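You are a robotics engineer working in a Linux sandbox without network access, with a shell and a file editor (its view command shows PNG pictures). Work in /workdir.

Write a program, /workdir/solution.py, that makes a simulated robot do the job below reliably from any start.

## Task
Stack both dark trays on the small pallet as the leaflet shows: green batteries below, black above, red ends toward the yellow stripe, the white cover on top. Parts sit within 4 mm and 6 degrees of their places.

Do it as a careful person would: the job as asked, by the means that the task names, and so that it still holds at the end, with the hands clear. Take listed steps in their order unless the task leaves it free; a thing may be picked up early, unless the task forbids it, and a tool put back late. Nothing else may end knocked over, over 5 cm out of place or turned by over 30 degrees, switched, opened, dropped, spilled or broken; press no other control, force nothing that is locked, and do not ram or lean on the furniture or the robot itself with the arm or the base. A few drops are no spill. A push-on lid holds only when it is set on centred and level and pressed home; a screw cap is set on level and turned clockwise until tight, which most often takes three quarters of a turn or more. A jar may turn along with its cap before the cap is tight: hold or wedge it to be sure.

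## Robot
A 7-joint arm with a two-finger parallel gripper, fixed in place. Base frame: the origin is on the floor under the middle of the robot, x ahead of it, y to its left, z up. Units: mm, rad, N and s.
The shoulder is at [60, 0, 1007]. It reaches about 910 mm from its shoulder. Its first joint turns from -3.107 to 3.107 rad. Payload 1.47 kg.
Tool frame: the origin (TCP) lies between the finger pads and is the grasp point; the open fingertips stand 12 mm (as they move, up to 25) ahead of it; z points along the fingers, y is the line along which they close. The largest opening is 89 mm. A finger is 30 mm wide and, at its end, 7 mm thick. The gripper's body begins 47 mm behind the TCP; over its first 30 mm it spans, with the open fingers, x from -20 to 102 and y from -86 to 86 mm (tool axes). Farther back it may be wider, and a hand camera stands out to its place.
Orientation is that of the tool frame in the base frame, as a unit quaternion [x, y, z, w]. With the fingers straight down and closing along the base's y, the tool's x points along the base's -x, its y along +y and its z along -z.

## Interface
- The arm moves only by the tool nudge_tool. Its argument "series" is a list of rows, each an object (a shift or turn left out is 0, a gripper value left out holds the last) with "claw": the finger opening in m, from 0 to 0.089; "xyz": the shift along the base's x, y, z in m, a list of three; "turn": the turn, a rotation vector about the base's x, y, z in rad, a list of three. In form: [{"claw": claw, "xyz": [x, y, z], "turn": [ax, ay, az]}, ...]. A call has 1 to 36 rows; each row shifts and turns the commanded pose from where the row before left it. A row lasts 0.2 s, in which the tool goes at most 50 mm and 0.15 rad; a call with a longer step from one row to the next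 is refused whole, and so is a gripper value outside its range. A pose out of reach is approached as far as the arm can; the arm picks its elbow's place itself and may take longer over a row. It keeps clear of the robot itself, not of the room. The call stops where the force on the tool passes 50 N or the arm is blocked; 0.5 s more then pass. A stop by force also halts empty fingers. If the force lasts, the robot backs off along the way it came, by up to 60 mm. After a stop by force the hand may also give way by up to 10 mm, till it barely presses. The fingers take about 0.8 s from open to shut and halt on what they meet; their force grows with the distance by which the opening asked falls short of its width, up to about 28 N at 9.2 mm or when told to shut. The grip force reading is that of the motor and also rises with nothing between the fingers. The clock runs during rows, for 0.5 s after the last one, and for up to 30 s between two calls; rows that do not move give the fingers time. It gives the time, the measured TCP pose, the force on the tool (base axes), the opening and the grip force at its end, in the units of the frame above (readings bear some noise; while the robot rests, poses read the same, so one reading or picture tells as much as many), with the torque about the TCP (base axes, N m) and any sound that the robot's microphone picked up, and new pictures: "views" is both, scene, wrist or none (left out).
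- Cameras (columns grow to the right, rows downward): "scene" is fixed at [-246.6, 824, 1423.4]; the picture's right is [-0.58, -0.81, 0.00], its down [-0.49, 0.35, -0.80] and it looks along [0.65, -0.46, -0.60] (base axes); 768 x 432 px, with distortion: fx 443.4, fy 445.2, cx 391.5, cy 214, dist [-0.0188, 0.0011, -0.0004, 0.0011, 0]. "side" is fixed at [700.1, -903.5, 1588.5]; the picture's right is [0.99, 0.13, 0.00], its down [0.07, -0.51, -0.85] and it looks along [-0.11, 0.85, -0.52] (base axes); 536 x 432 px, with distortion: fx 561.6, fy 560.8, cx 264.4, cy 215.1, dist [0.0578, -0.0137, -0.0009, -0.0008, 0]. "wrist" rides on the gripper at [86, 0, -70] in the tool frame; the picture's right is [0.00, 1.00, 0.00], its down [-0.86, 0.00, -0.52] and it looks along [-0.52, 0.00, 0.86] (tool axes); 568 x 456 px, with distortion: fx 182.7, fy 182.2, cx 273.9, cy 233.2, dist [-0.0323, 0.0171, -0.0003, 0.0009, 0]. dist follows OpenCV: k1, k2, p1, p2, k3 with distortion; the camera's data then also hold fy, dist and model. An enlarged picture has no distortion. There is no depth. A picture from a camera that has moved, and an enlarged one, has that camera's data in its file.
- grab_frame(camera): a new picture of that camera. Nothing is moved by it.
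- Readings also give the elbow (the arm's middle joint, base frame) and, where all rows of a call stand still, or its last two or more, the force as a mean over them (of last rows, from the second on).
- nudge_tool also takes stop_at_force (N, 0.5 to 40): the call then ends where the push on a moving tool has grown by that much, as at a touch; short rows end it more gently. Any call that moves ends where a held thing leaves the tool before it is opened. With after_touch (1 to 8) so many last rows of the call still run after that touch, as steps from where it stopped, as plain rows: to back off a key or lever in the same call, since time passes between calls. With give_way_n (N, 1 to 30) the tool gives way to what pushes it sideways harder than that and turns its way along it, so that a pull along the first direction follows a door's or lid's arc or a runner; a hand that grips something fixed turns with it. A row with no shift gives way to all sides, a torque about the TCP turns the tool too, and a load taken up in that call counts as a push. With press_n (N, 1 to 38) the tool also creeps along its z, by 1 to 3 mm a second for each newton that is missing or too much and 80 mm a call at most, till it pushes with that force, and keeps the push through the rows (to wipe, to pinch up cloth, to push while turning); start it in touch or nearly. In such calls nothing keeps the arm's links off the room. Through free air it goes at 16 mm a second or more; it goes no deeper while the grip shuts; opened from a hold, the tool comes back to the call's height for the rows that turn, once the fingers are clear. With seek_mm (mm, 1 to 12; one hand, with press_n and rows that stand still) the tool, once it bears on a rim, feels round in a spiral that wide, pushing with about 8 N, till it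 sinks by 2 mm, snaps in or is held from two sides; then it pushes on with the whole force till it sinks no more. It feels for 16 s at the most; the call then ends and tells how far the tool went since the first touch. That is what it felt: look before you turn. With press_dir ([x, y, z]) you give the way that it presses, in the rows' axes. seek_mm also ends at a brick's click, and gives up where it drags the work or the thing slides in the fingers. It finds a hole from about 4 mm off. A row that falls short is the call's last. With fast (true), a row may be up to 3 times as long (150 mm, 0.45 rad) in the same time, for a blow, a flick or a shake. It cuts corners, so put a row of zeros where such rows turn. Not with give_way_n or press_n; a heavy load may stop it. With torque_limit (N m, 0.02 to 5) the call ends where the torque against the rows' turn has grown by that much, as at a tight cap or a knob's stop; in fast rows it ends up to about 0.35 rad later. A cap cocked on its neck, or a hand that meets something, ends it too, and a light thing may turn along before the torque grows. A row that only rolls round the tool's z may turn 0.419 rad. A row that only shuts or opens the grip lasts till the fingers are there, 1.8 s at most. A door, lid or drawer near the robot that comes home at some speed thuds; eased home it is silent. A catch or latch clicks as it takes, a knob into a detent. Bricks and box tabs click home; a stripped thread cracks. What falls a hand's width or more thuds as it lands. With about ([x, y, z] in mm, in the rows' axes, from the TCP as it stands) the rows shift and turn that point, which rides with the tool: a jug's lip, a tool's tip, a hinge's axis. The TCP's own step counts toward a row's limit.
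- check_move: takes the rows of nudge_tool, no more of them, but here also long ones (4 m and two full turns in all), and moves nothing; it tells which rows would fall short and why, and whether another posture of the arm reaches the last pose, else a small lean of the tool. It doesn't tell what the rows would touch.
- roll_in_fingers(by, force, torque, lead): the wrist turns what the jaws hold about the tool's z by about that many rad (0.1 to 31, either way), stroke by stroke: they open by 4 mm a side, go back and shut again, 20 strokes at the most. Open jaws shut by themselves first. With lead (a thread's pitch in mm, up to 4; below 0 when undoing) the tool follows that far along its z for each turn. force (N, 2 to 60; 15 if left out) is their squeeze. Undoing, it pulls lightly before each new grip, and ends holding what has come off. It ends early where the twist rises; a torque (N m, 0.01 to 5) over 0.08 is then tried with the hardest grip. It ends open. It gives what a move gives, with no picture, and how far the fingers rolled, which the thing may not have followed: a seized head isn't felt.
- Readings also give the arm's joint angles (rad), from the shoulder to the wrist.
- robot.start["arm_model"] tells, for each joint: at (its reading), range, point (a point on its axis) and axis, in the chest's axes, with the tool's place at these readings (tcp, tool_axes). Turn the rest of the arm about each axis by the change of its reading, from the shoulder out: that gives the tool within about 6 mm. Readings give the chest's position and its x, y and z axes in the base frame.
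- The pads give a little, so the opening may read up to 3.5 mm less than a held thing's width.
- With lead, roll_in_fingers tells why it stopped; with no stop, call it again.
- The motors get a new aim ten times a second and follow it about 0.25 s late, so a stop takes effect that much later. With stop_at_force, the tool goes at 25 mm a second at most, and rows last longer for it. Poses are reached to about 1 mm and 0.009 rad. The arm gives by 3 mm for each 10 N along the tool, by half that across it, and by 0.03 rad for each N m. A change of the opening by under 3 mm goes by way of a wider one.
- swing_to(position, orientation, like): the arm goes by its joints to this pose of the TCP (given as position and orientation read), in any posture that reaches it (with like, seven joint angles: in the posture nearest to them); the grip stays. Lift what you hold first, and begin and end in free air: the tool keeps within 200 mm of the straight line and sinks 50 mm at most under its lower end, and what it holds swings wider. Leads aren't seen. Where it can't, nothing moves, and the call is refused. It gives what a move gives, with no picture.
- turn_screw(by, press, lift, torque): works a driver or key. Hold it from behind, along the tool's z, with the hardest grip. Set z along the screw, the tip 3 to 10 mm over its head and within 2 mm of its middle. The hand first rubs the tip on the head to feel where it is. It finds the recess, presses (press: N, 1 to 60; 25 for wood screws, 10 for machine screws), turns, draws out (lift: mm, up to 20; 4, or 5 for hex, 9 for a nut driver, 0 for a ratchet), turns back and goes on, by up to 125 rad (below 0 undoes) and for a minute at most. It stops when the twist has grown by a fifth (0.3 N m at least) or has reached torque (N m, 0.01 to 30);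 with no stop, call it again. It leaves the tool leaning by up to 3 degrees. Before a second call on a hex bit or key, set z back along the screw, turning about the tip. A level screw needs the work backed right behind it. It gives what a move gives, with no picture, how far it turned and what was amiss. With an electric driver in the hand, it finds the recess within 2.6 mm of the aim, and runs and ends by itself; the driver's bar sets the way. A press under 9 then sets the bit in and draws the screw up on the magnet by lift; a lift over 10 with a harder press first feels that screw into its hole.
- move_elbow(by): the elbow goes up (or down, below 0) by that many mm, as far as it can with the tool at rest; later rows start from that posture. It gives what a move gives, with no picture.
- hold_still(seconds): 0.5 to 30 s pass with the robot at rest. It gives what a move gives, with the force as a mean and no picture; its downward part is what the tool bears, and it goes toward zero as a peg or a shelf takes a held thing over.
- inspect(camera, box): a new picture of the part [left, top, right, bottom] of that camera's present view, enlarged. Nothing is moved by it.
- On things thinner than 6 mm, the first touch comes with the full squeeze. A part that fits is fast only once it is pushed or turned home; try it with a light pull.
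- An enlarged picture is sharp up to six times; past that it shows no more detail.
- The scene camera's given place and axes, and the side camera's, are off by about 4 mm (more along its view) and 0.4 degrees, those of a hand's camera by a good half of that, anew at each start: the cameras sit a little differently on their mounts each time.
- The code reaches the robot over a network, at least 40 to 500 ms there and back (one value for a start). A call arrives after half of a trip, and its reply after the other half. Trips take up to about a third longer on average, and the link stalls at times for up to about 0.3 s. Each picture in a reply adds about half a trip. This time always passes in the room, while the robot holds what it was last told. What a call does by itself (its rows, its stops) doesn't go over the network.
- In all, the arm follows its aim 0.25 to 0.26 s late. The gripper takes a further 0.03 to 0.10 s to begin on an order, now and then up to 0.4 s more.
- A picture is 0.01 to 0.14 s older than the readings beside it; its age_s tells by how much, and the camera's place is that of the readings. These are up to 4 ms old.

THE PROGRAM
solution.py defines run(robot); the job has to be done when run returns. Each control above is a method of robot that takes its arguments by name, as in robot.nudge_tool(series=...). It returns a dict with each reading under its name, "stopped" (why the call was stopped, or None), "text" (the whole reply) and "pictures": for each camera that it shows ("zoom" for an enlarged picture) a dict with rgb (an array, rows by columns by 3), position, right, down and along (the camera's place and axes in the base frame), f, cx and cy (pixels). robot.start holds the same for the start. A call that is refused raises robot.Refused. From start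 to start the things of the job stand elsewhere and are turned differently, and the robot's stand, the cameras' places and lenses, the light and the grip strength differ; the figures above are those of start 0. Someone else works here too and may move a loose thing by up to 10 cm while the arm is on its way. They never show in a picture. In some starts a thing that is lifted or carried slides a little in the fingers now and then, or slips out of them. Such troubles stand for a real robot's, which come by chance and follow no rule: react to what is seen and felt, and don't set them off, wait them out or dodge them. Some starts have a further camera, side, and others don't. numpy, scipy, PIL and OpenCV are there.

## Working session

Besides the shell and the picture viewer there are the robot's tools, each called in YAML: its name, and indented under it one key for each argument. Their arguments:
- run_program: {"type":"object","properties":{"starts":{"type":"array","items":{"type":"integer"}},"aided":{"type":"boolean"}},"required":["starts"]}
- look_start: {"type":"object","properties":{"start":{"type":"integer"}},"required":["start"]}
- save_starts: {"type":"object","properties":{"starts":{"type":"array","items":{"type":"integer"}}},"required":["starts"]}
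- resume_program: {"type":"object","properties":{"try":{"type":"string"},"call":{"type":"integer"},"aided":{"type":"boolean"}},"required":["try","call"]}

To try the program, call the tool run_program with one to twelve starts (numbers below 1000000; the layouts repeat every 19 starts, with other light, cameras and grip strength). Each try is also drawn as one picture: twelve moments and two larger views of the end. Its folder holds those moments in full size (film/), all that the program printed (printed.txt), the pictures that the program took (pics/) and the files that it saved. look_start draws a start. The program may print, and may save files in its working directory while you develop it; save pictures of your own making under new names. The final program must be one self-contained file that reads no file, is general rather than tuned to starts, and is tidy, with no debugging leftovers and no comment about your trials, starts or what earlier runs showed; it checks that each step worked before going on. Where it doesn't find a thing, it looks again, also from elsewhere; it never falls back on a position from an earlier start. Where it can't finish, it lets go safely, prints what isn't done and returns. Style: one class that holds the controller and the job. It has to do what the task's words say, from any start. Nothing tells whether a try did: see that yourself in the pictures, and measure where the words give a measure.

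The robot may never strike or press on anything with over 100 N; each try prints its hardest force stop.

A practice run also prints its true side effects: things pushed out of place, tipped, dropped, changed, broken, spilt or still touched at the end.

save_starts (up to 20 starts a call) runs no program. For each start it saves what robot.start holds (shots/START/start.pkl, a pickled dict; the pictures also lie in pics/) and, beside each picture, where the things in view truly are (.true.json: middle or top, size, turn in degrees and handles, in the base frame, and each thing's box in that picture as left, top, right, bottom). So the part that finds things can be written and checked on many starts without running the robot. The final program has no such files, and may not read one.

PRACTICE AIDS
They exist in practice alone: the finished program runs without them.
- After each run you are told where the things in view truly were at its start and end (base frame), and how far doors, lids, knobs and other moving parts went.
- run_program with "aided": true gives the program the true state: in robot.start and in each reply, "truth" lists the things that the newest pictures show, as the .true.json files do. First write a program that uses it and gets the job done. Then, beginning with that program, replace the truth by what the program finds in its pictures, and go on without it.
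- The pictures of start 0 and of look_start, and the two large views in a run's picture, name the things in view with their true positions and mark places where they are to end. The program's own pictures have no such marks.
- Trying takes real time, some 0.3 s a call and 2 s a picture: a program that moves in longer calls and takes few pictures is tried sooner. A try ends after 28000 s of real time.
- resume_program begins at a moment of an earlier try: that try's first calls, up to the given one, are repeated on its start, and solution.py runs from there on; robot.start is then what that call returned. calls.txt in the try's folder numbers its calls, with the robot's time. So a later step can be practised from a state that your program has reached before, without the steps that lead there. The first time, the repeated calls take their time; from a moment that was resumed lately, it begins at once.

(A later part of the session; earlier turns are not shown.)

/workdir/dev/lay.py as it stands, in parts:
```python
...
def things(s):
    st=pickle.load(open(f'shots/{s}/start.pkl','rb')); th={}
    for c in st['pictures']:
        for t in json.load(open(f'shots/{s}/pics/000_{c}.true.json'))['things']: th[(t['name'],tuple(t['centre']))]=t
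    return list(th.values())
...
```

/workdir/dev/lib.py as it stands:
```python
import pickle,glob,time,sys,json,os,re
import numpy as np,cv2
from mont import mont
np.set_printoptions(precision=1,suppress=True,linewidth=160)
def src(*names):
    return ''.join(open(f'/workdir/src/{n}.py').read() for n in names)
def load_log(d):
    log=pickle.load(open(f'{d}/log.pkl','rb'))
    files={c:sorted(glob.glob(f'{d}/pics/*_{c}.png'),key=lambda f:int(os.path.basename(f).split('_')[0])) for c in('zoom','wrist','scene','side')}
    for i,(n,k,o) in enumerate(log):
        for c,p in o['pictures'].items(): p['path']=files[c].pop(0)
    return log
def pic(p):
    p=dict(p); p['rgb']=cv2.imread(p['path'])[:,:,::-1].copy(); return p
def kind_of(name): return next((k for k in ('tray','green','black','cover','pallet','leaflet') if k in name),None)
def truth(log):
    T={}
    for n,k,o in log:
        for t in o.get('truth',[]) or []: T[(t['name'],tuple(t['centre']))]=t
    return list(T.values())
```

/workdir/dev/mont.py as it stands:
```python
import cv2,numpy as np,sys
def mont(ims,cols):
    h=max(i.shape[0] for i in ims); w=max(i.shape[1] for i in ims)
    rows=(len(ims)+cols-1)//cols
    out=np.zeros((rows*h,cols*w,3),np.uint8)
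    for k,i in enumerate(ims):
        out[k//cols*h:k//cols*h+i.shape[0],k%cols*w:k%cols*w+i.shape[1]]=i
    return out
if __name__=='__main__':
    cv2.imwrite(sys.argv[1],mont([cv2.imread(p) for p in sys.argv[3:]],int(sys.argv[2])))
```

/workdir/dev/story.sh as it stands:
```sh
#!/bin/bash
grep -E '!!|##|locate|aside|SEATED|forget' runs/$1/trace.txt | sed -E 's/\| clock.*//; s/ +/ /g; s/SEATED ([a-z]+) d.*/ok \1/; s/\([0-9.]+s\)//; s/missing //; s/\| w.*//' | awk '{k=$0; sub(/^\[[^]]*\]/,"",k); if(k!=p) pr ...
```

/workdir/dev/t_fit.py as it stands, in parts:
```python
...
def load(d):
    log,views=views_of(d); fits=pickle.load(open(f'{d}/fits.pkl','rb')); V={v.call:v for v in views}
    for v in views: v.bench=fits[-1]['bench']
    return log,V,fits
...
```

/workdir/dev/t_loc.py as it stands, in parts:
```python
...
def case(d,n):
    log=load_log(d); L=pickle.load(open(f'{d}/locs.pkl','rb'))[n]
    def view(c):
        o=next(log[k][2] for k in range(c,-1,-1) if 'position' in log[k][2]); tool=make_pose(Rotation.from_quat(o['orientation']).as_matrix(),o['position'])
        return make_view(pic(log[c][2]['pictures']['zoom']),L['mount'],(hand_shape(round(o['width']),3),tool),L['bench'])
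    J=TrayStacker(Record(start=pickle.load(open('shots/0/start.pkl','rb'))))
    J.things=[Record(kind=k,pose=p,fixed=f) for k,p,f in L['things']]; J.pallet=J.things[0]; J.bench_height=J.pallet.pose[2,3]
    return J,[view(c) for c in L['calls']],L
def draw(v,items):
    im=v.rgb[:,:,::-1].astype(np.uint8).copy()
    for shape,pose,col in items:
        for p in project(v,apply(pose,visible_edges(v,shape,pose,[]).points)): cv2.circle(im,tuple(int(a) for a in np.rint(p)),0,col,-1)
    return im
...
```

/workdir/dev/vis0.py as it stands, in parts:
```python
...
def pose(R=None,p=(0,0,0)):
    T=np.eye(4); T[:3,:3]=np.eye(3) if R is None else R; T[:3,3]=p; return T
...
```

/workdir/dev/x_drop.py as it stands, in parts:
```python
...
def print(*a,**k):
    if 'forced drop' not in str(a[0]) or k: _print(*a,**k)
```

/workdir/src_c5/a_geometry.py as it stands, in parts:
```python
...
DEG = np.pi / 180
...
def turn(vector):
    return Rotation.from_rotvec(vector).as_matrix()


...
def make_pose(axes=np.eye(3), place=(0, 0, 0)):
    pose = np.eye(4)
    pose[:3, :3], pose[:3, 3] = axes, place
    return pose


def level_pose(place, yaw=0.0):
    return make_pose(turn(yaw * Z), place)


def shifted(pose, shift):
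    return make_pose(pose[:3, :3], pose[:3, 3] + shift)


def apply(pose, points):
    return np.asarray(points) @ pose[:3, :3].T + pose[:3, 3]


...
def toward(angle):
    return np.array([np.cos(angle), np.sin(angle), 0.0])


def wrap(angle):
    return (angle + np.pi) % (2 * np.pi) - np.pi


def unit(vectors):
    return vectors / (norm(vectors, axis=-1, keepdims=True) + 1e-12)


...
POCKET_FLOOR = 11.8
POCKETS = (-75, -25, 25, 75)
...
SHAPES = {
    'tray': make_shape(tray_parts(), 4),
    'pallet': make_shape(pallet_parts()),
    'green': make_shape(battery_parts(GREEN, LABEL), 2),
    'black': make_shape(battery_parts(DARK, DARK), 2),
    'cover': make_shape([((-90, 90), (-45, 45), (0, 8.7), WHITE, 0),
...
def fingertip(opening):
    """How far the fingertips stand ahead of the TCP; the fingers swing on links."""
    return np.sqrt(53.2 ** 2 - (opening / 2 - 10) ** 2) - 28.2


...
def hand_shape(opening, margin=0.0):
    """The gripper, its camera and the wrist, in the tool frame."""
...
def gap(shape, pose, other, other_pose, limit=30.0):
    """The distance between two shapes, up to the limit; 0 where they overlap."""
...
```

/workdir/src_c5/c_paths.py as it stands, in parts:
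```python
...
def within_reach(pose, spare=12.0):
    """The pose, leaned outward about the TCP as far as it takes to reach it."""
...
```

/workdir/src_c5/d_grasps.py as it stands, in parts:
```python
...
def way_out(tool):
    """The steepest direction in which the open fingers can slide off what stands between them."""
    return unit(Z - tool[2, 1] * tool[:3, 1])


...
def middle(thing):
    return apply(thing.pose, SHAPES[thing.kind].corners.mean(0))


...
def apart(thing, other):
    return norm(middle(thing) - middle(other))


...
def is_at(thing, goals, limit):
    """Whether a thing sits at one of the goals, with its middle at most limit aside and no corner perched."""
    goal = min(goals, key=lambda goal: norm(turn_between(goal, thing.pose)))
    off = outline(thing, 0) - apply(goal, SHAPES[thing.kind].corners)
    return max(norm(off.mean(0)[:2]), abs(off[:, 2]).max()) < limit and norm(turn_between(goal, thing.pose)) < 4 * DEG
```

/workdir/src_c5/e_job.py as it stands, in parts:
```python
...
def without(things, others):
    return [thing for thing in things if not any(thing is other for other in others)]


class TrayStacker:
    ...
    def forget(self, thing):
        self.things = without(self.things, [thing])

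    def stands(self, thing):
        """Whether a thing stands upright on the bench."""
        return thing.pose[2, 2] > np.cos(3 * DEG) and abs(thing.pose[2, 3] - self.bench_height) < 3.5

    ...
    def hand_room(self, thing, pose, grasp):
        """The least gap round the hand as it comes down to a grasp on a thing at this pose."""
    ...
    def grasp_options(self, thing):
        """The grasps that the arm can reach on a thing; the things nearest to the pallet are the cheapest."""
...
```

```bash
cd /workdir; dev/story.sh 015_start21; tail -22 runs/015_start21/trace.txt | cut -c1-200; echo; dev/story.sh 015_start22
```

```text
[52 102s] ok tray
[79 150s] ok green
[119 227s] ## DROP green row 26/27 [601.9 423.7 926. ]
[119 227s] !! travel forced drop 
[121 230s] forget green [601.5 423.8 875.1]
[137 259s] locate [601.7 423.7 740.4] ['green'] -> ('green', '[609.9 416.8 831.3] yaw 44.9 up [ 62.6 -62.9 -46. ]') 
[145 300s] aside 1 None
[179 405s] !! place the green batteries could not be found or put in place 
[137 259s] recovered
[137 259s] plan none 1
[137 259s] plan none 1
[145 300s] plan none 1
[145 300s] plan none 1
[145 300s] plan none 1
[145 300s] aside 1 None
[154 332s] survey cover [463.2 302.2 739.9] 140 q1.88 | green [398.2 535.  740.4] -120 q1.81 | black [581.3 178.2 740.5] 42 q1.78 | black [751.4 -29.9 740.4] -109 q1.78 | green [565.  461.1 792.4] 45 
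[154 332s] plan none 1
[154 332s] plan none 1
[163 358s] plan none 1
[163 358s] plan none 1
[163 358s] plan none 1
[163 358s] aside 1 None
[171 384s] survey cover [464.2 302.6 739.9] 140 q1.88 | green [398.5 535.1 740.5] -120 q1.81 | black [582.4 178.2 740.6] 42 q1.78 | black [752.7 -30.1 740.3] -110 q1.78 | green [565.  461.1 792.4] 45 
[171 384s] plan none 1
[171 384s] plan none 1
[179 405s] plan none 1
[179 405s] plan none 1
[179 405s] plan none 1
[179 405s] aside 1 None
[179 405s] !! place the green batteries could not be found or put in place | w 88.6 F [-0.5, 0.7, 0.3] | 

[47 101s] ok tray
[73 152s] ok green
[85 176s] !! follow it slipped out of the fingers 
[87 180s] forget green [139.7 572.5 814.8]
[103 213s] locate [139.5 572.5 740.5] ['green'] -> ('green', '[ 97.8 536.2 753.7] yaw 59.4 up [ 86. -50.9 -1.6]') 
[111 255s] aside 1 [142.2 822. 788.5] yaw 120.0 up [ 50. -86.6 0. ]
[122 294s] ## DROP green row 10/25 [127. 574.3 877.8]
[122 294s] !! travel forced drop 
[124 297s] forget green [107.4 596. 856.5]
[140 331s] locate [128.1 575.9 740.5] ['green'] -> ('green', '[116.2 607.3 753.2] yaw 25.7 up [ 43.4 -90.1 -1.7]') 
[148 376s] aside 1 [192.2 782. 788.5] yaw 120.0 up [ 50. -86.6 0. ]
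[173 436s] ## set aside green d [ 0.1 -0.3 -0.5] r [-0. 0. 0.4]
[182 460s] aside 1 [256.6 627. 740.5] yaw 180.0 up [ 0. 0. 100.]
[209 511s] ## set aside green d [ 1.2 1.9 -0.9] r [-0. -0. 1.]
[236 560s] ok green
[252 601s] ## DROP green row 26/42 [361.2 429.9 936.3]
[252 601s] !! travel forced drop 
[254 604s] forget green [361.2 430. 885.4]
[270 634s] locate [361.2 430. 740.5] ['green'] -> ('green', '[238.9 480.1 759.9] yaw 132.1 up [-73.6 -67.5 -5. ]') 
[278 676s] aside 1 [142.2 822. 788.5] yaw -60.0 up [ 50. -86.6 0. ]
[308 736s] ## set aside green d [ 0.2 1.3 -0.6] r [ 0. -0.1 -2.4]
[317 759s] aside 1 [186.6 537. 740.5] yaw 0.0 up [ 0. 0. 100.]
[327 782s] !! follow it slipped out of the fingers 
[329 786s] forget green [142.9 632.2 850.3]
[345 819s] locate [160.6 620.9 740.5] ['green'] -> ('green', '[ 90.6 573.7 798. ] yaw 45.0 up [ 0.4 0.7 -100. ]') 
[353 855s] aside 1 [241.6 522.6 788.5] yaw 150.0 up [-86.6 50. 0. ]
[380 908s] ## set aside green d [-2.3 -0.6 -0.5] r [ 0.3 -0.1 -0.2]
[388 923s] aside 1 [146.6 807. 740.5] yaw 60.0 up [ 0. 0. 100.]
[399 956s] !! follow it slipped out of the fingers 
[401 959s] forget green [167.8 624. 846. ]
[417 991s] locate [164. 643.2 740.5] ['green'] -> ('green', '[176.3 601. 787.8] yaw -72.7 up [-45.2 89.2 -0.1]') 
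[425 1023s] aside 1 [172.2 482.1 788.5] yaw 60.0 up [50. 86.6 0. ]
[448 1068s] ## set aside green d [-2. 3.8 -0.9] r [-0. -0.1 -1. ]
[456 1084s] aside 1 [196.6 747. 740.5] yaw 120.0 up [ 0. 0. 100.]
[467 1113s] !! follow it slipped out of the fingers 
[469 1116s] forget green [202. 720.7 819.9]
[485 1149s] locate [200.3 724.6 740.5] ['green'] -> ('green', '[216.6 611.9 754.1] yaw 99.1 up [-98.7 -15.7 -3.9]') 
[493 1179s] aside 1 [215.4 477. 752.9] yaw 90.0 up [-100. 0. 0.]
[503 1208s] !! follow it slipped out of the fingers 
[505 1211s] forget green [216.8 525.8 827.7]
[521 1243s] locate [188.1 524.1 740.5] ['green'] -> ('green', '[250.4 616.9 752.9] yaw 100.6 up [-98.3 -18.3 -1.8]') 
[529 1276s] aside 1 [155.4 527. 752.9] yaw 90.0 up [-100. 0. 0.]
[556 1329s] ## set aside green d [-0.1 -0.6 -0.6] r [ 0.1 -0. 0.2]
[564 1346s] aside 1 [221.6 741.4 788.5] yaw 30.0 up [-86.6 -50. 0. ]
[589 1402s] ## set aside green d [ 0.5 0.4 -0.6] r [0.1 0.2 0.4]
[598 1422s] aside 1 [186.6 537. 740.5] yaw 180.0 up [ 0. 0. 100.]
[608 1446s] ## DROP green row 26/40 [166.7 586.6 881.3]
[608 1446s] !! travel forced drop 
[610 1449s] forget green [173.8 580.9 834.1]
[626 1482s] locate [182.7 573.3 740.5] ['green'] -> ('green', '[146.6 680.3 753.4] yaw 138.1 up [-66.8 -74.4 -2.5]') 
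[634 1521s] aside 1 [232.2 812. 788.5] yaw -60.0 up [ 50. -86.6 0. ]
[644 1550s] ## DROP green row 11/29 [169.6 669.7 876.6]
[644 1550s] !! travel forced drop 
[646 1553s] forget green [175.4 698.5 855.5]
[662 1587s] locate [170.3 670.2 740.5] ['green'] -> ('green', '[150.8 703. 753.7] yaw -175.9 up [ 7.2 -99.7 -2.9]') 
[670 1625s] aside 1 [172.2 552. 788.5] yaw -60.0 up [ 50. -86.6 0. ]
[694 1678s] ## set aside green d [ 1.6 1.1 -0.7] r [ 0. -0.1 -3.5]
[703 1702s] aside 1 [256.6 677. 740.5] yaw 150.0 up [ 0. 0. 100.]
[713 1729s] !! follow the arm fell short 
[718 1742s] forget green [175. 551.5 809.4]
[734 1775s] locate [187.9 525.8 740.5] ['green'] -> ('green', '[175.9 548.4 787.9] yaw 51.5 up [ 44.8 -89.4 -0. ]') 
[742 1805s] aside 1 [256.6 677. 740.5] yaw 150.0 up [ 0. 0. 100.]
[769 1864s] ## set aside green d [-1.5 -1. -1.1] r [-0.2 -0. -1.6]
[800 1922s] ok green
[812 1950s] !! follow it slipped out of the fingers 
[814 1953s] forget green [326.4 579.9 828.6]
[830 1986s] locate [326.3 579.7 740.5] ['green'] -> ('green', '[257.4 602.1 754.6] yaw -38.8 up [-62.6 -77.8 -6.1]') 
[838 2023s] aside 1 [ 61. 782. 788.5] yaw -120.0 up [-50. -86.6 0. ]
[846 2045s] !! follow it slipped out of the fingers 
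[848 2049s] forget green [255.8 604.1 778.3]
[864 2083s] locate [238.1 581.5 740.5] ['green'] -> ('green', '[277.7 622. 753.5] yaw -40.7 up [-65.2 -75.8 -2.7]') 
[872 2122s] aside 1 [ 31. 752. 788.5] yaw -120.0 up [-50. -86.6 0. ]
[899 2174s] ## set aside green d [ 0.2 0.5 -1. ] r [ 0.2 -0.1 -0.8]
[907 2191s] aside 1 [126.6 617. 740.5] yaw 0.0 up [ 0. 0. 100.]
[930 2237s] ## set aside green d [ 0.4 2.2 -1.2] r [ 0.2 -0.3 1.2]
[956 2289s] ok green
[980 2333s] ok tray
[1007 2387s] ok black
[1075 2520s] !! follow it slipped out of the fingers 
[1077 2524s] forget black [480.2 228.2 815.5]
[1093 2555s] locate [480.2 228.1 740.5] ['black'] -> ('black', '[483.6 180.6 752.5] yaw -96.4 up [ 99.4 -11.1 -1.3]') 
[1101 2588s] aside 1 [701.6 142.6 788.5] yaw -30.0 up [-86.6 50. 0. ]
[1110 2613s] !! follow it slipped out of the fingers 
[1112 2616s] forget black [591.8 195.6 858.2]
[1128 2647s] locate [581.4 168.8 740.5] ['black'] -> ('black', '[502.9 220.1 739.7] yaw 131.5 up [ 0.3 0.3 100. ]') 
[1158 2726s] ok black
[1187 2775s] ok cover
```

View /workdir/runs/015_start21/film.png

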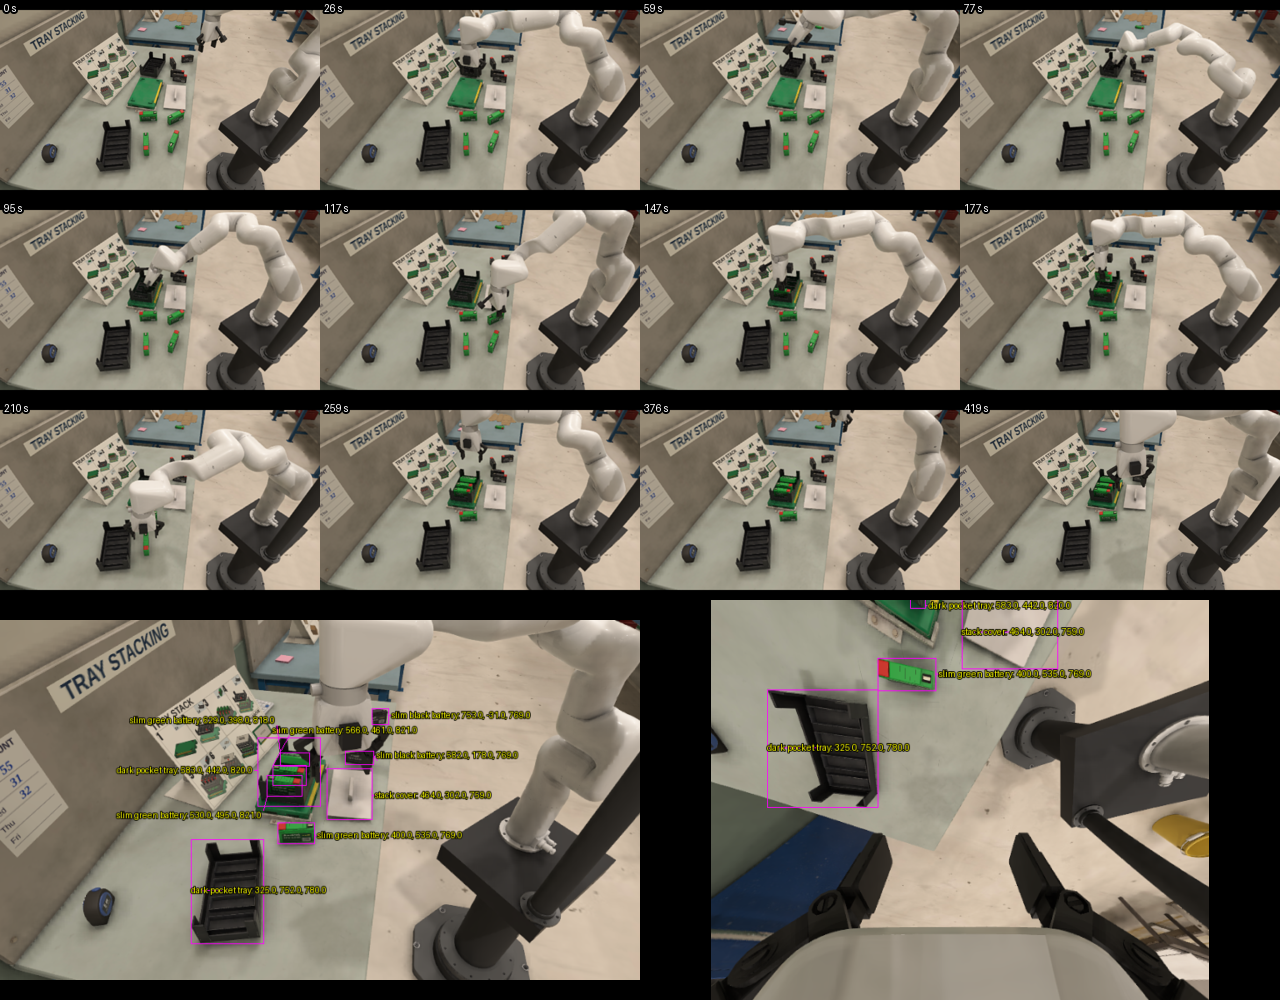

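```bash
cd /workdir; cat > dev/t_c21.py <<'E'
import sys; sys.argv=sys.argv[:1]
from t_loc import *
J,views,L=case('runs/015_start21',0)
t=Record(kind=L['found'][0],pose=L['found'][1],fixed=False); J.things.append(t)
P=inv(J.pallet.pose); print(apply(P,middle(t)),(P@t.pose)[:3,:3]*100)
opts=list(J.grasp_options(t)); print(len(opts))
rows=[]
for o in opts:
    g=o.grasp; hand=hand_shape(round(g.opening)); tool=within_reach(t.pose@g.pose)
    r=[[round(gap(hand,within_reach(shifted(tool,rise*way_out(tool))),SHAPES[x.kind],x.pose,8),1) for x in J.things if x is not t and apart(x,t)<200] for rise in (0,20,45)]
    rows.append((np.min(r),g.width,g.opening,apply(g.pose,[0,0,fingertip(g.width)]),(P@tool)[:3,2]*100,r,gap(hand,g.pose,SHAPES[t.kind],np.eye(4),2)))
print([x.kind for x in J.things if x is not t and apart(x,t)<200])
for r in sorted(rows,key=lambda r:(-r[0],-np.min(r[5],1).sum()))[:12]: print(*r)
ims=[]
for v in views[::2]:
    p=f'v/f_{len(ims)}.png'; cv2.imwrite(p,draw(v,[(SHAPES[t.kind],t.pose,(0,255,255))])); ims.append(p)
os.system('python3 dev/mont.py v/m.png 3 '+' '.join(ims))
E
export OMP_NUM_THREADS=1; python3 dev/t_c21.py
```

```text
[63.   1.3 77.7] [[ -0.   46.   88.8]
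 [100.    0.2  -0.1]
 [ -0.3  88.8 -46. ]]
288
['pallet', 'green', 'green', 'tray']
0.0 58.0 72.0 [-24.    0.4  29. ] [-43.2  -2.3 -90.1] [[8, 8, 8, np.float64(0.0)], [8, 8, 8, 8], [8, 8, 8, 8]] 2
0.0 58.0 72.0 [-24.    0.4  29. ] [-43.2  -2.3 -90.1] [[8, 8, 8, np.float64(0.0)], [8, 8, 8, 8], [8, 8, 8, 8]] 2
0.0 58.0 62.0 [-24.    5.4  29. ] [-43.1  -1.8 -90.2] [[8, 8, 8, np.float64(0.0)], [8, 8, 8, 8], [8, 8, 8, 8]] 1.999999999999993
0.0 58.0 62.0 [-12.    3.5  29. ] [-45.5   2.1 -89. ] [[8, 8, 8, np.float64(0.0)], [8, 8, 8, 8], [8, 8, 8, 8]] 2
0.0 58.0 62.0 [-12.    5.4  29. ] [-45.6  13.7 -88. ] [[8, 8, 8, np.float64(0.0)], [8, 8, 8, 8], [8, 8, 8, 8]] 1.999999999999993
0.0 58.0 62.0 [ 0.   3.5 29. ] [-44.7   6.4 -89.2] [[8, 8, 8, np.float64(0.0)], [8, 8, 8, 8], [8, 8, 8, 8]] 2
0.0 58.0 62.0 [ 0.   5.4 29. ] [-45.6  13.7 -88. ] [[8, 8, 8, np.float64(0.0)], [8, 8, 8, 8], [8, 8, 8, 8]] 1.999999999999993
0.0 58.0 62.0 [12.   5.4 29. ] [-45.6  13.7 -88. ] [[8, 8, 8, np.float64(0.0)], [8, 8, 8, 8], [8, 8, 8, 8]] 1.999999999999993
0.0 58.0 62.0 [12.   5.4 29. ] [-45.6  13.7 -88. ] [[8, 8, 8, np.float64(0.0)], [8, 8, 8, 8], [8, 8, 8, 8]] 1.999999999999993
0.0 58.0 62.0 [ 0.   5.4 29. ] [-45.6  13.7 -88. ] [[8, 8, 8, np.float64(0.0)], [8, 8, 8, 8], [8, 8, 8, 8]] 1.999999999999993
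0.0 58.0 62.0 [ 0.   3.5 29. ] [-44.7   6.4 -89.2] [[8, 8, 8, np.float64(0.0)], [8, 8, 8, 8], [8, 8, 8, 8]] 2
0.0 58.0 62.0 [-12.    5.4  29. ] [-45.6  13.7 -88. ] [[8, 8, 8, np.float64(0.0)], [8, 8, 8, 8], [8, 8, 8, 8]] 1.999999999999993
```

View /workdir/v/m.png

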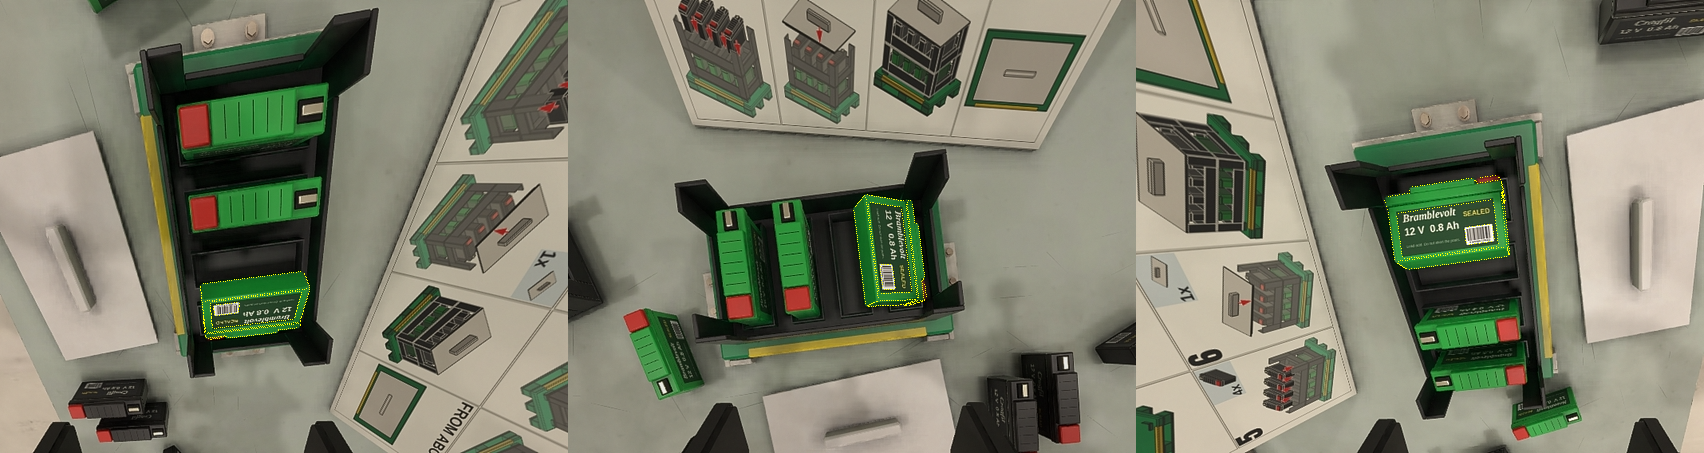

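```bash
cd /workdir; python3 -c "import mujoco" 2>&1 | tail -1; python3 -c "import pybullet" 2>&1 | tail -1; cat > dev/t_rest.py <<'E'
import sys; A=sys.argv[1:]; sys.argv=sys.argv[:1]
from t_loc import *
from multiprocessing import Pool
from scipy.ndimage import minimum_filter
# cross-section of the tray with n seated batteries; a battery's long axis stays along the pockets
def profile(n):
    xs=np.arange(-150,150,.25); h=np.where(abs(xs)<130,0.,-40.); h[abs(xs)<110]=11.8; h[(abs(xs)>106.2)&(abs(xs)<110)]=80
    for k,x in enumerate(POCKETS):
        h[(abs(xs-x)>15.1)&(abs(xs-x)<16.8)]=25.2
        if k<n: h[abs(xs-x)<12.4]=11.8+57.5
    return xs,h
def rests(n):
    xs,h=profile(n); e=np.arange(-1,1.001,.008)
    ring=np.vstack([np.c_[12*e,0*e-29],np.c_[12*e,0*e+28.6],np.c_[0*e+12,28.8*e],np.c_[0*e-12,28.8*e]])
    X0=np.arange(-95,96,1.); T=np.arange(-180,180,1.5)*DEG; H=np.zeros((len(X0),len(T)))
    for j,t in enumerate(T):
        p=ring@np.array([[np.cos(t),np.sin(t)],[-np.sin(t),np.cos(t)]])
        H[:,j]=(h[((X0[:,None]+p[:,0]+150)*4).astype(int)]-p[:,1]).max(1)
    out=[]
    # two-contact poses: minima along x or along the turn; kept where the slope along the crease is within friction
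    m=(H==minimum_filter(H,(3,1)))&(H<np.maximum(np.roll(H,2,0),np.roll(H,-2,0))-.3)&(H<=np.minimum(np.roll(H,2,0),np.roll(H,-2,0)))|(H==minimum_filter(H,(1,5),mode='wrap'))
    low=H<=minimum_filter(H,(7,7),mode='wrap')+1.2
    for i,j in sorted(zip(*np.nonzero(m&low&(H<100))),key=lambda ij:H[ij]):
        if all(abs(X0[i]-x)>6 or abs(wrap(T[j]-t))>8*DEG for x,t,_ in out): out.append((X0[i],T[j],H[i,j]))
    return out
J,views,L=case('runs/015_start21',0); P=J.pallet.pose; seat=P@level_pose((0,0,40))
base=[t for t in J.things if t.kind in('pallet','leaflet')]+[Record(kind='tray',pose=seat,fixed=True)]
def test(a):
    n,(x,t,h)=a
    pose=seat@make_pose(turn(-t*Y)@turn(np.pi/2*Z),(x,0,h))@make_pose(place=-29*Z); b=Record(kind='green',pose=pose,fixed=False)
    for m in range(n,-1,-1):
        J.things=base+[Record(kind='green',pose=seat@level_pose((x,0,POCKET_FLOOR),np.pi/2),fixed=False) for x in POCKETS[:m]]+[b]
        for o in sorted(J.grasp_options(b),key=lambda o:o.cost):
            if J.hand_room(b,b.pose,o.grasp)>1: return n-m,round(o.grasp.cost)
    return None
if __name__=='__main__':
    C=[(n,r) for n in (0,2,3) for r in rests(n) if -91*DEG<r[1]<=90*DEG and r[0]>(0 if n==0 else -60)]; print(len(C))
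    with Pool(2) as p: R=p.map(test,C,1)
    for (n,(x,t,h)),r in zip(C,R):
        if r is None or r[0] or r[1]>8: print(n,x,round(t/DEG),round(h,1),r)
    print(sum(r is None for r in R),'without of',len(R))
E
export OMP_NUM_THREADS=1; time timeout 560 python3 dev/t_rest.py
```

```text
ModuleNotFoundError: No module named 'pybullet'
296
0 63.0 74 36.8 (0, 9)
0 63.0 64 37.0 None
0 13.0 56 38.1 None
2 37.0 -74 36.7 (1, 1)
2 63.0 74 36.8 (0, 9)
2 37.0 -64 36.9 (1, 7)
2 63.0 64 37.0 None
2 17.0 -90 37.2 (1, 0)
2 17.0 90 37.2 (1, 0)
2 24.0 -90 37.2 (1, 0)
2 24.0 90 37.2 (1, 0)
2 31.0 90 37.2 (1, 0)
2 31.0 -90 37.2 (1, 0)
2 63.0 56 38.1 (2, 3)
2 31.0 81 39.1 (0, 9)
2 20.0 -81 39.2 (1, 0)
2 62.0 46 40.5 (1, 2)
2 19.0 -72 41.2 (1, 3)
2 15.0 39 42.1 (2, 0)
2 20.0 9 42.3 (0, 9)
2 66.0 -63 42.6 (1, 0)
2 17.0 48 42.7 (2, 3)
2 14.0 30 42.9 (1, 3)
2 17.0 18 43.1 (1, 0)
2 19.0 60 46.4 (0, 10)
2 2.0 7 53.6 (0, 9)
2 -50.0 0 54.2 (0, 9)
2 5.0 16 54.5 (1, 0)
2 -37.0 -62 83.1 (2, 0)
3 67.0 -90 37.2 (1, 3)
3 67.0 90 37.2 (1, 3)
3 74.0 -90 37.2 (1, 3)
3 74.0 90 37.2 (1, 3)
3 70.0 -81 39.2 (1, 0)
3 69.0 -72 41.2 (1, 3)
3 65.0 39 42.1 (1, 7)
3 70.0 9 42.3 (0, 9)
3 67.0 48 42.7 (2, 3)
3 64.0 30 42.9 (1, 3)
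3 67.0 18 43.1 (1, 0)
3 69.0 60 46.4 None
3 52.0 7 53.6 (0, 9)
3 -50.0 0 54.2 (0, 9)
3 0.0 0 54.2 (0, 9)
3 55.0 16 54.5 (1, 0)
3 -13.0 63 82.9 (0, 11)
3 -37.0 -62 83.1 (3, 0)
3 13.0 -62 83.1 (2, 0)
4 without of 296
real	2m28.046s
user	4m48.209s
sys	0m0.315s
```

```bash
cd /workdir; python3 -c "import mujoco; print(mujoco.__version__)"; cat dev/lib.py | head -30; grep -h "DROP\|slipped" runs/01[1-5]*/trace.txt | grep slipped | sed -E 's/.*position: (\[[^]]*\]).*/\1/' | wc -l
```

```text
3.10.0
import pickle,glob,time,sys,json,os,re
import numpy as np,cv2
from mont import mont
np.set_printoptions(precision=1,suppress=True,linewidth=160)
def src(*names):
    return ''.join(open(f'/workdir/src/{n}.py').read() for n in names)
def load_log(d):
    log=pickle.load(open(f'{d}/log.pkl','rb'))
    files={c:sorted(glob.glob(f'{d}/pics/*_{c}.png'),key=lambda f:int(os.path.basename(f).split('_')[0])) for c in('zoom','wrist','scene','side')}
    for i,(n,k,o) in enumerate(log):
        for c,p in o['pictures'].items(): p['path']=files[c].pop(0)
    return log
def pic(p):
    p=dict(p); p['rgb']=cv2.imread(p['path'])[:,:,::-1].copy(); return p
def kind_of(name): return next((k for k in ('tray','green','black','cover','pallet','leaflet') if k in name),None)
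def truth(log):
    T={}
    for n,k,o in log:
        for t in o.get('truth',[]) or []: T[(t['name'],tuple(t['centre']))]=t
    return list(T.values())
29
```

```bash
cd /workdir; cat > dev/t_drop.py <<'E'
import sys; A=sys.argv[1:]; sys.argv=sys.argv[:1]
from t_loc import *
import mujoco
def geoms(kind,idx=None):
    S=SHAPES[kind]
    return ''.join(f'<geom type="box" pos="{" ".join(map(str,(l+h)/2000))}" size="{" ".join(map(str,(h-l)/2000))}"/>' for k,(l,h) in enumerate(zip(S.low,S.high)) if idx is None or k in idx)
def model(n,layer):
    b='<body><freejoint/><inertial pos="0 0 .028" mass=".3" diaginertia=".0001 .00031 .00025"/>'+geoms('green',(0,4,5,6))+'</body>'
    trays=''.join(f'<body pos="0 0 {.04+.073*k}">{geoms("tray")}</body>' for k in range(layer+1))
    return mujoco.MjModel.from_xml_string(f'<mujoco><option timestep=".001" cone="elliptic"/><default><geom friction=".5" solref=".004 1"/></default><worldbody><geom type="plane" size="2 2 1"/><geom type="box" pos="0 0 .02" size=".13 .08 .02"/>{trays}{b*(n+1)}</worldbody></mujoco>')
def drop(seed):
    g=np.random.default_rng(seed); n,layer=g.integers(4),g.integers(2); m=model(n,layer); d=mujoco.MjData(m); z=40+73*layer
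    def put(k,P): d.qpos[7*k:7*k+7]=np.r_[P[:3,3]/1000,np.roll(Rotation.from_matrix(P[:3,:3]).as_quat(),1)]
    for k in range(n): put(k,level_pose((POCKETS[k],0,z+11.1),np.pi/2))
    back=g.uniform(0,1)**1.3*200; way=toward(g.choice([0,np.pi])+g.uniform(-1,1)*.2-0) ; way=unit(way-g.uniform(0,1.2)*Y)
    place=np.r_[POCKETS[n],0,0]+back*way; low=z+(80+25 if back>30 else 95 if n else 70)
    put(n,make_pose(turn(g.normal(0,.06,3))@turn((np.pi/2+g.normal(0,.004)*back)*Z),place+low*Z)); d.qvel[6*n:6*n+6]=np.r_[-way*g.uniform(.03,.13),g.normal(0,.6,3)]
    mujoco.mj_step(m,d,1500)
    return layer,[make_pose(Rotation.from_quat(np.roll(d.qpos[7*k+3:7*k+7],-1)).as_matrix(),d.qpos[7*k:7*k+3]*1000+.7*Z) for k in range(n+1)]
if __name__=='__main__':
    from multiprocessing import Pool
    with Pool(2) as p: R=p.map(drop,range(int(A[0])))
    pickle.dump(R,open('dev/drops.pkl','wb'))
    up=np.array([P[-1][2,2] for _,P in R]); z=np.array([apply(P[-1],29*Z)[2] for _,P in R]); print((up>.99).mean(),(z>55).mean())
E
cat > dev/t_drop2.py <<'E'
import sys; A2=sys.argv[1:]; sys.argv=sys.argv[:1]
from t_loc import *
from multiprocessing import Pool
R=pickle.load(open('dev/drops.pkl','rb'))
J,views,L=case('runs/015_start21',0); P0=J.pallet.pose; base=[t for t in J.things if t.kind in('pallet','leaflet')]
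PAL=[P0,level_pose([442,371,740.4],-45*DEG),level_pose([575,-150,740.4],-90*DEG),level_pose([548,336,740.4],-45*DEG)]
def setup(k):
    layer,poses=R[k]; P=PAL[k%4]; J.things=[Record(kind=t.kind,pose=P@inv(P0)@t.pose,fixed=True) for t in base]; J.pallet=J.things[0]
    J.things+=[Record(kind='tray',pose=P@level_pose((0,0,40+73*l)),fixed=True) for l in range(layer+1)]
    B=[Record(kind='green',pose=P@p,fixed=False) for p in poses]; J.things+=B
    slots=[[P@level_pose((x,0,40+73*layer+POCKET_FLOOR),np.pi/2)] for x in POCKETS]
    return B,slots,P
def free(b):
    for o in sorted(J.grasp_options(b),key=lambda o:o.cost):
        if J.hand_room(b,b.pose,o.grasp)>1: return o.grasp
def test(k):
    B,slots,P=setup(k); seated=[b for b in B if any(is_at(b,g,3) for g in slots)]; bad=[b for b in without(B,seated) if not J.stands(b)]; removed=0; cost=0
    while bad:
        g=next(((b,g) for b in bad for g in [free(b)] if g),None)
        if g: bad=without(bad,[g[0]]); J.forget(g[0]); cost=max(cost,g[1].cost); continue
        n=next((b for b in sorted(seated,key=lambda s:apart(s,bad[0])) if free(b)),None)
        if not n: p=inv(P)@bad[0].pose; return 'STUCK',k,R[k][0],len(B)-1,apply(p,29*Z).round(),(p[:3,0]*100).round(),(p[:3,2]*100).round()
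        seated=without(seated,[n]); J.forget(n); removed+=1
    return f'removed {removed}'+(' pinch' if cost>=9 else ''),k
if __name__=='__main__':
    from collections import Counter
    K=[int(a) for a in A2] or range(len(R))
    with Pool(2) as p: O=p.map(test,K,1)
    for o in O:
        if o[0]=='STUCK': print(*o)
    print(Counter(o[0] for o in O))
E
export OMP_NUM_THREADS=1; time python3 dev/t_drop.py 400; time timeout 500 python3 dev/t_drop2.py
```

```text
0.19 0.4625
STUCK 17 1 2 [ 13.   1. 150.] [ -0. 100.  -0.] [-85.  -0.  52.]
STUCK 26 0 3 [13. -1. 78.] [  0. 100.   0.] [-83.  -0.  56.]
STUCK 28 1 2 [-180.  132.   13.] [ 61. -79.  -0.] [-79. -61.   2.]
STUCK 31 1 2 [ 13.   2. 155.] [ -0. 100.  -0.] [-57.  -0.  82.]
STUCK 56 1 1 [-37.   1. 155.] [ -0. 100.   0.] [-56.  -0.  83.]
STUCK 57 1 0 [-178.  -23.   13.] [-12.  99.   0.] [-99. -12.   2.]
STUCK 69 1 0 [-171.  -40.   13.] [ -0. 100.   0.] [-100.   -0.    2.]
STUCK 75 0 2 [37. -0. 77.] [  0. 100.   0.] [86. -0. 51.]
STUCK 80 1 3 [ 63.   2. 150.] [ -0. 100.  -0.] [-89.  -0.  46.]
STUCK 85 0 2 [ -92. -114.   13.] [-100.    5.    0.] [  -5. -100.    2.]
STUCK 86 1 3 [ 16.   0. 156.] [  0. 100.   0.] [-32.   0.  95.]
STUCK 98 1 1 [-163.    3.   32.] [-39.  92.  -0.] [36. 15. 92.]
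STUCK 101 1 1 [ 64.   0. 150.] [  0. 100.  -0.] [ 88.  -0. -47.]
STUCK 103 0 2 [13. -0. 82.] [ -1. 100.   0.] [-57.  -0.  82.]
STUCK 106 1 2 [ 13.   3. 155.] [ -0. 100.  -0.] [-57.  -0.  83.]
STUCK 120 1 1 [-37.  -1. 155.] [ -0. 100.   0.] [-63.  -0.  78.]
STUCK 162 0 2 [13.  0. 78.] [  0. 100.   0.] [-84.   0.  55.]
STUCK 163 1 1 [-13.   2. 150.] [  0. 100.   0.] [86. -0. 52.]
STUCK 165 0 2 [  16. -112.   13.] [100.   1.  -0.] [   1. -100.    2.]
STUCK 166 1 3 [ 63.  -1. 154.] [  0. 100.   0.] [-65.   0.  76.]
STUCK 173 0 3 [172. -22.  13.] [ -1. 100.  -0.] [100.   1.   2.]
STUCK 210 1 1 [-170.   -4.   13.] [  1. 100.  -0.] [-100.    1.    2.]
STUCK 215 1 3 [ 63.  -2. 155.] [  0. 100.   0.] [-57.   0.  82.]
STUCK 219 1 0 [-13.   2. 150.] [  0. 100.   0.] [85. -0. 52.]
STUCK 239 0 3 [13.  0. 82.] [  0. 100.   0.] [-58.   0.  81.]
STUCK 252 1 3 [291. -10.  13.] [-83.  56.  -0.] [-56. -83.   2.]
STUCK 264 0 0 [-170.  -23.   13.] [ -0. 100.   0.] [-100.   -0.    2.]
STUCK 269 0 3 [170.   3.  13.] [  1. 100.   0.] [100.  -1.   2.]
STUCK 276 1 2 [ 13.   2. 151.] [ -0. 100.  -0.] [-82.  -0.  57.]
STUCK 279 0 2 [-175.  -13.   13.] [  0. 100.   0.] [-100.    0.    2.]
STUCK 281 0 2 [-174.  -39.   13.] [ -7. 100.   0.] [-100.   -7.    2.]
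STUCK 291 0 0 [-171.  -25.   13.] [ -3. 100.  -0.] [-100.   -3.    2.]
STUCK 333 1 1 [  -4. -109.   13.] [-100.   -0.   -0.] [   0. -100.    2.]
STUCK 342 1 3 [170. -34.  13.] [ -1. 100.  -0.] [100.   1.   2.]
STUCK 356 0 0 [-170.  -17.   13.] [  2. 100.  -0.] [-100.    2.    2.]
STUCK 357 0 2 [11. -3. 90.] [  8.  98. -16.] [-49.  18.  86.]
STUCK 379 1 2 [180. 110.  13.] [-31. -95.   0.] [ 95. -31.   2.]
STUCK 380 0 2 [13.  5. 89.] [-0. 99. 16.] [-60. -13.  79.]
STUCK 384 0 0 [  75. -124.   13.] [-100.    4.   -0.] [  -4. -100.    2.]
Counter({'removed 0': 340, 'STUCK': 39, 'removed 0 pinch': 8, 'removed 1': 7, 'removed 2': 3, 'removed 1 pinch': 3})
real	0m17.198s
user	0m30.604s
sys	0m0.275s

real	5m50.912s
user	10m41.467s
sys	0m0.331s
```

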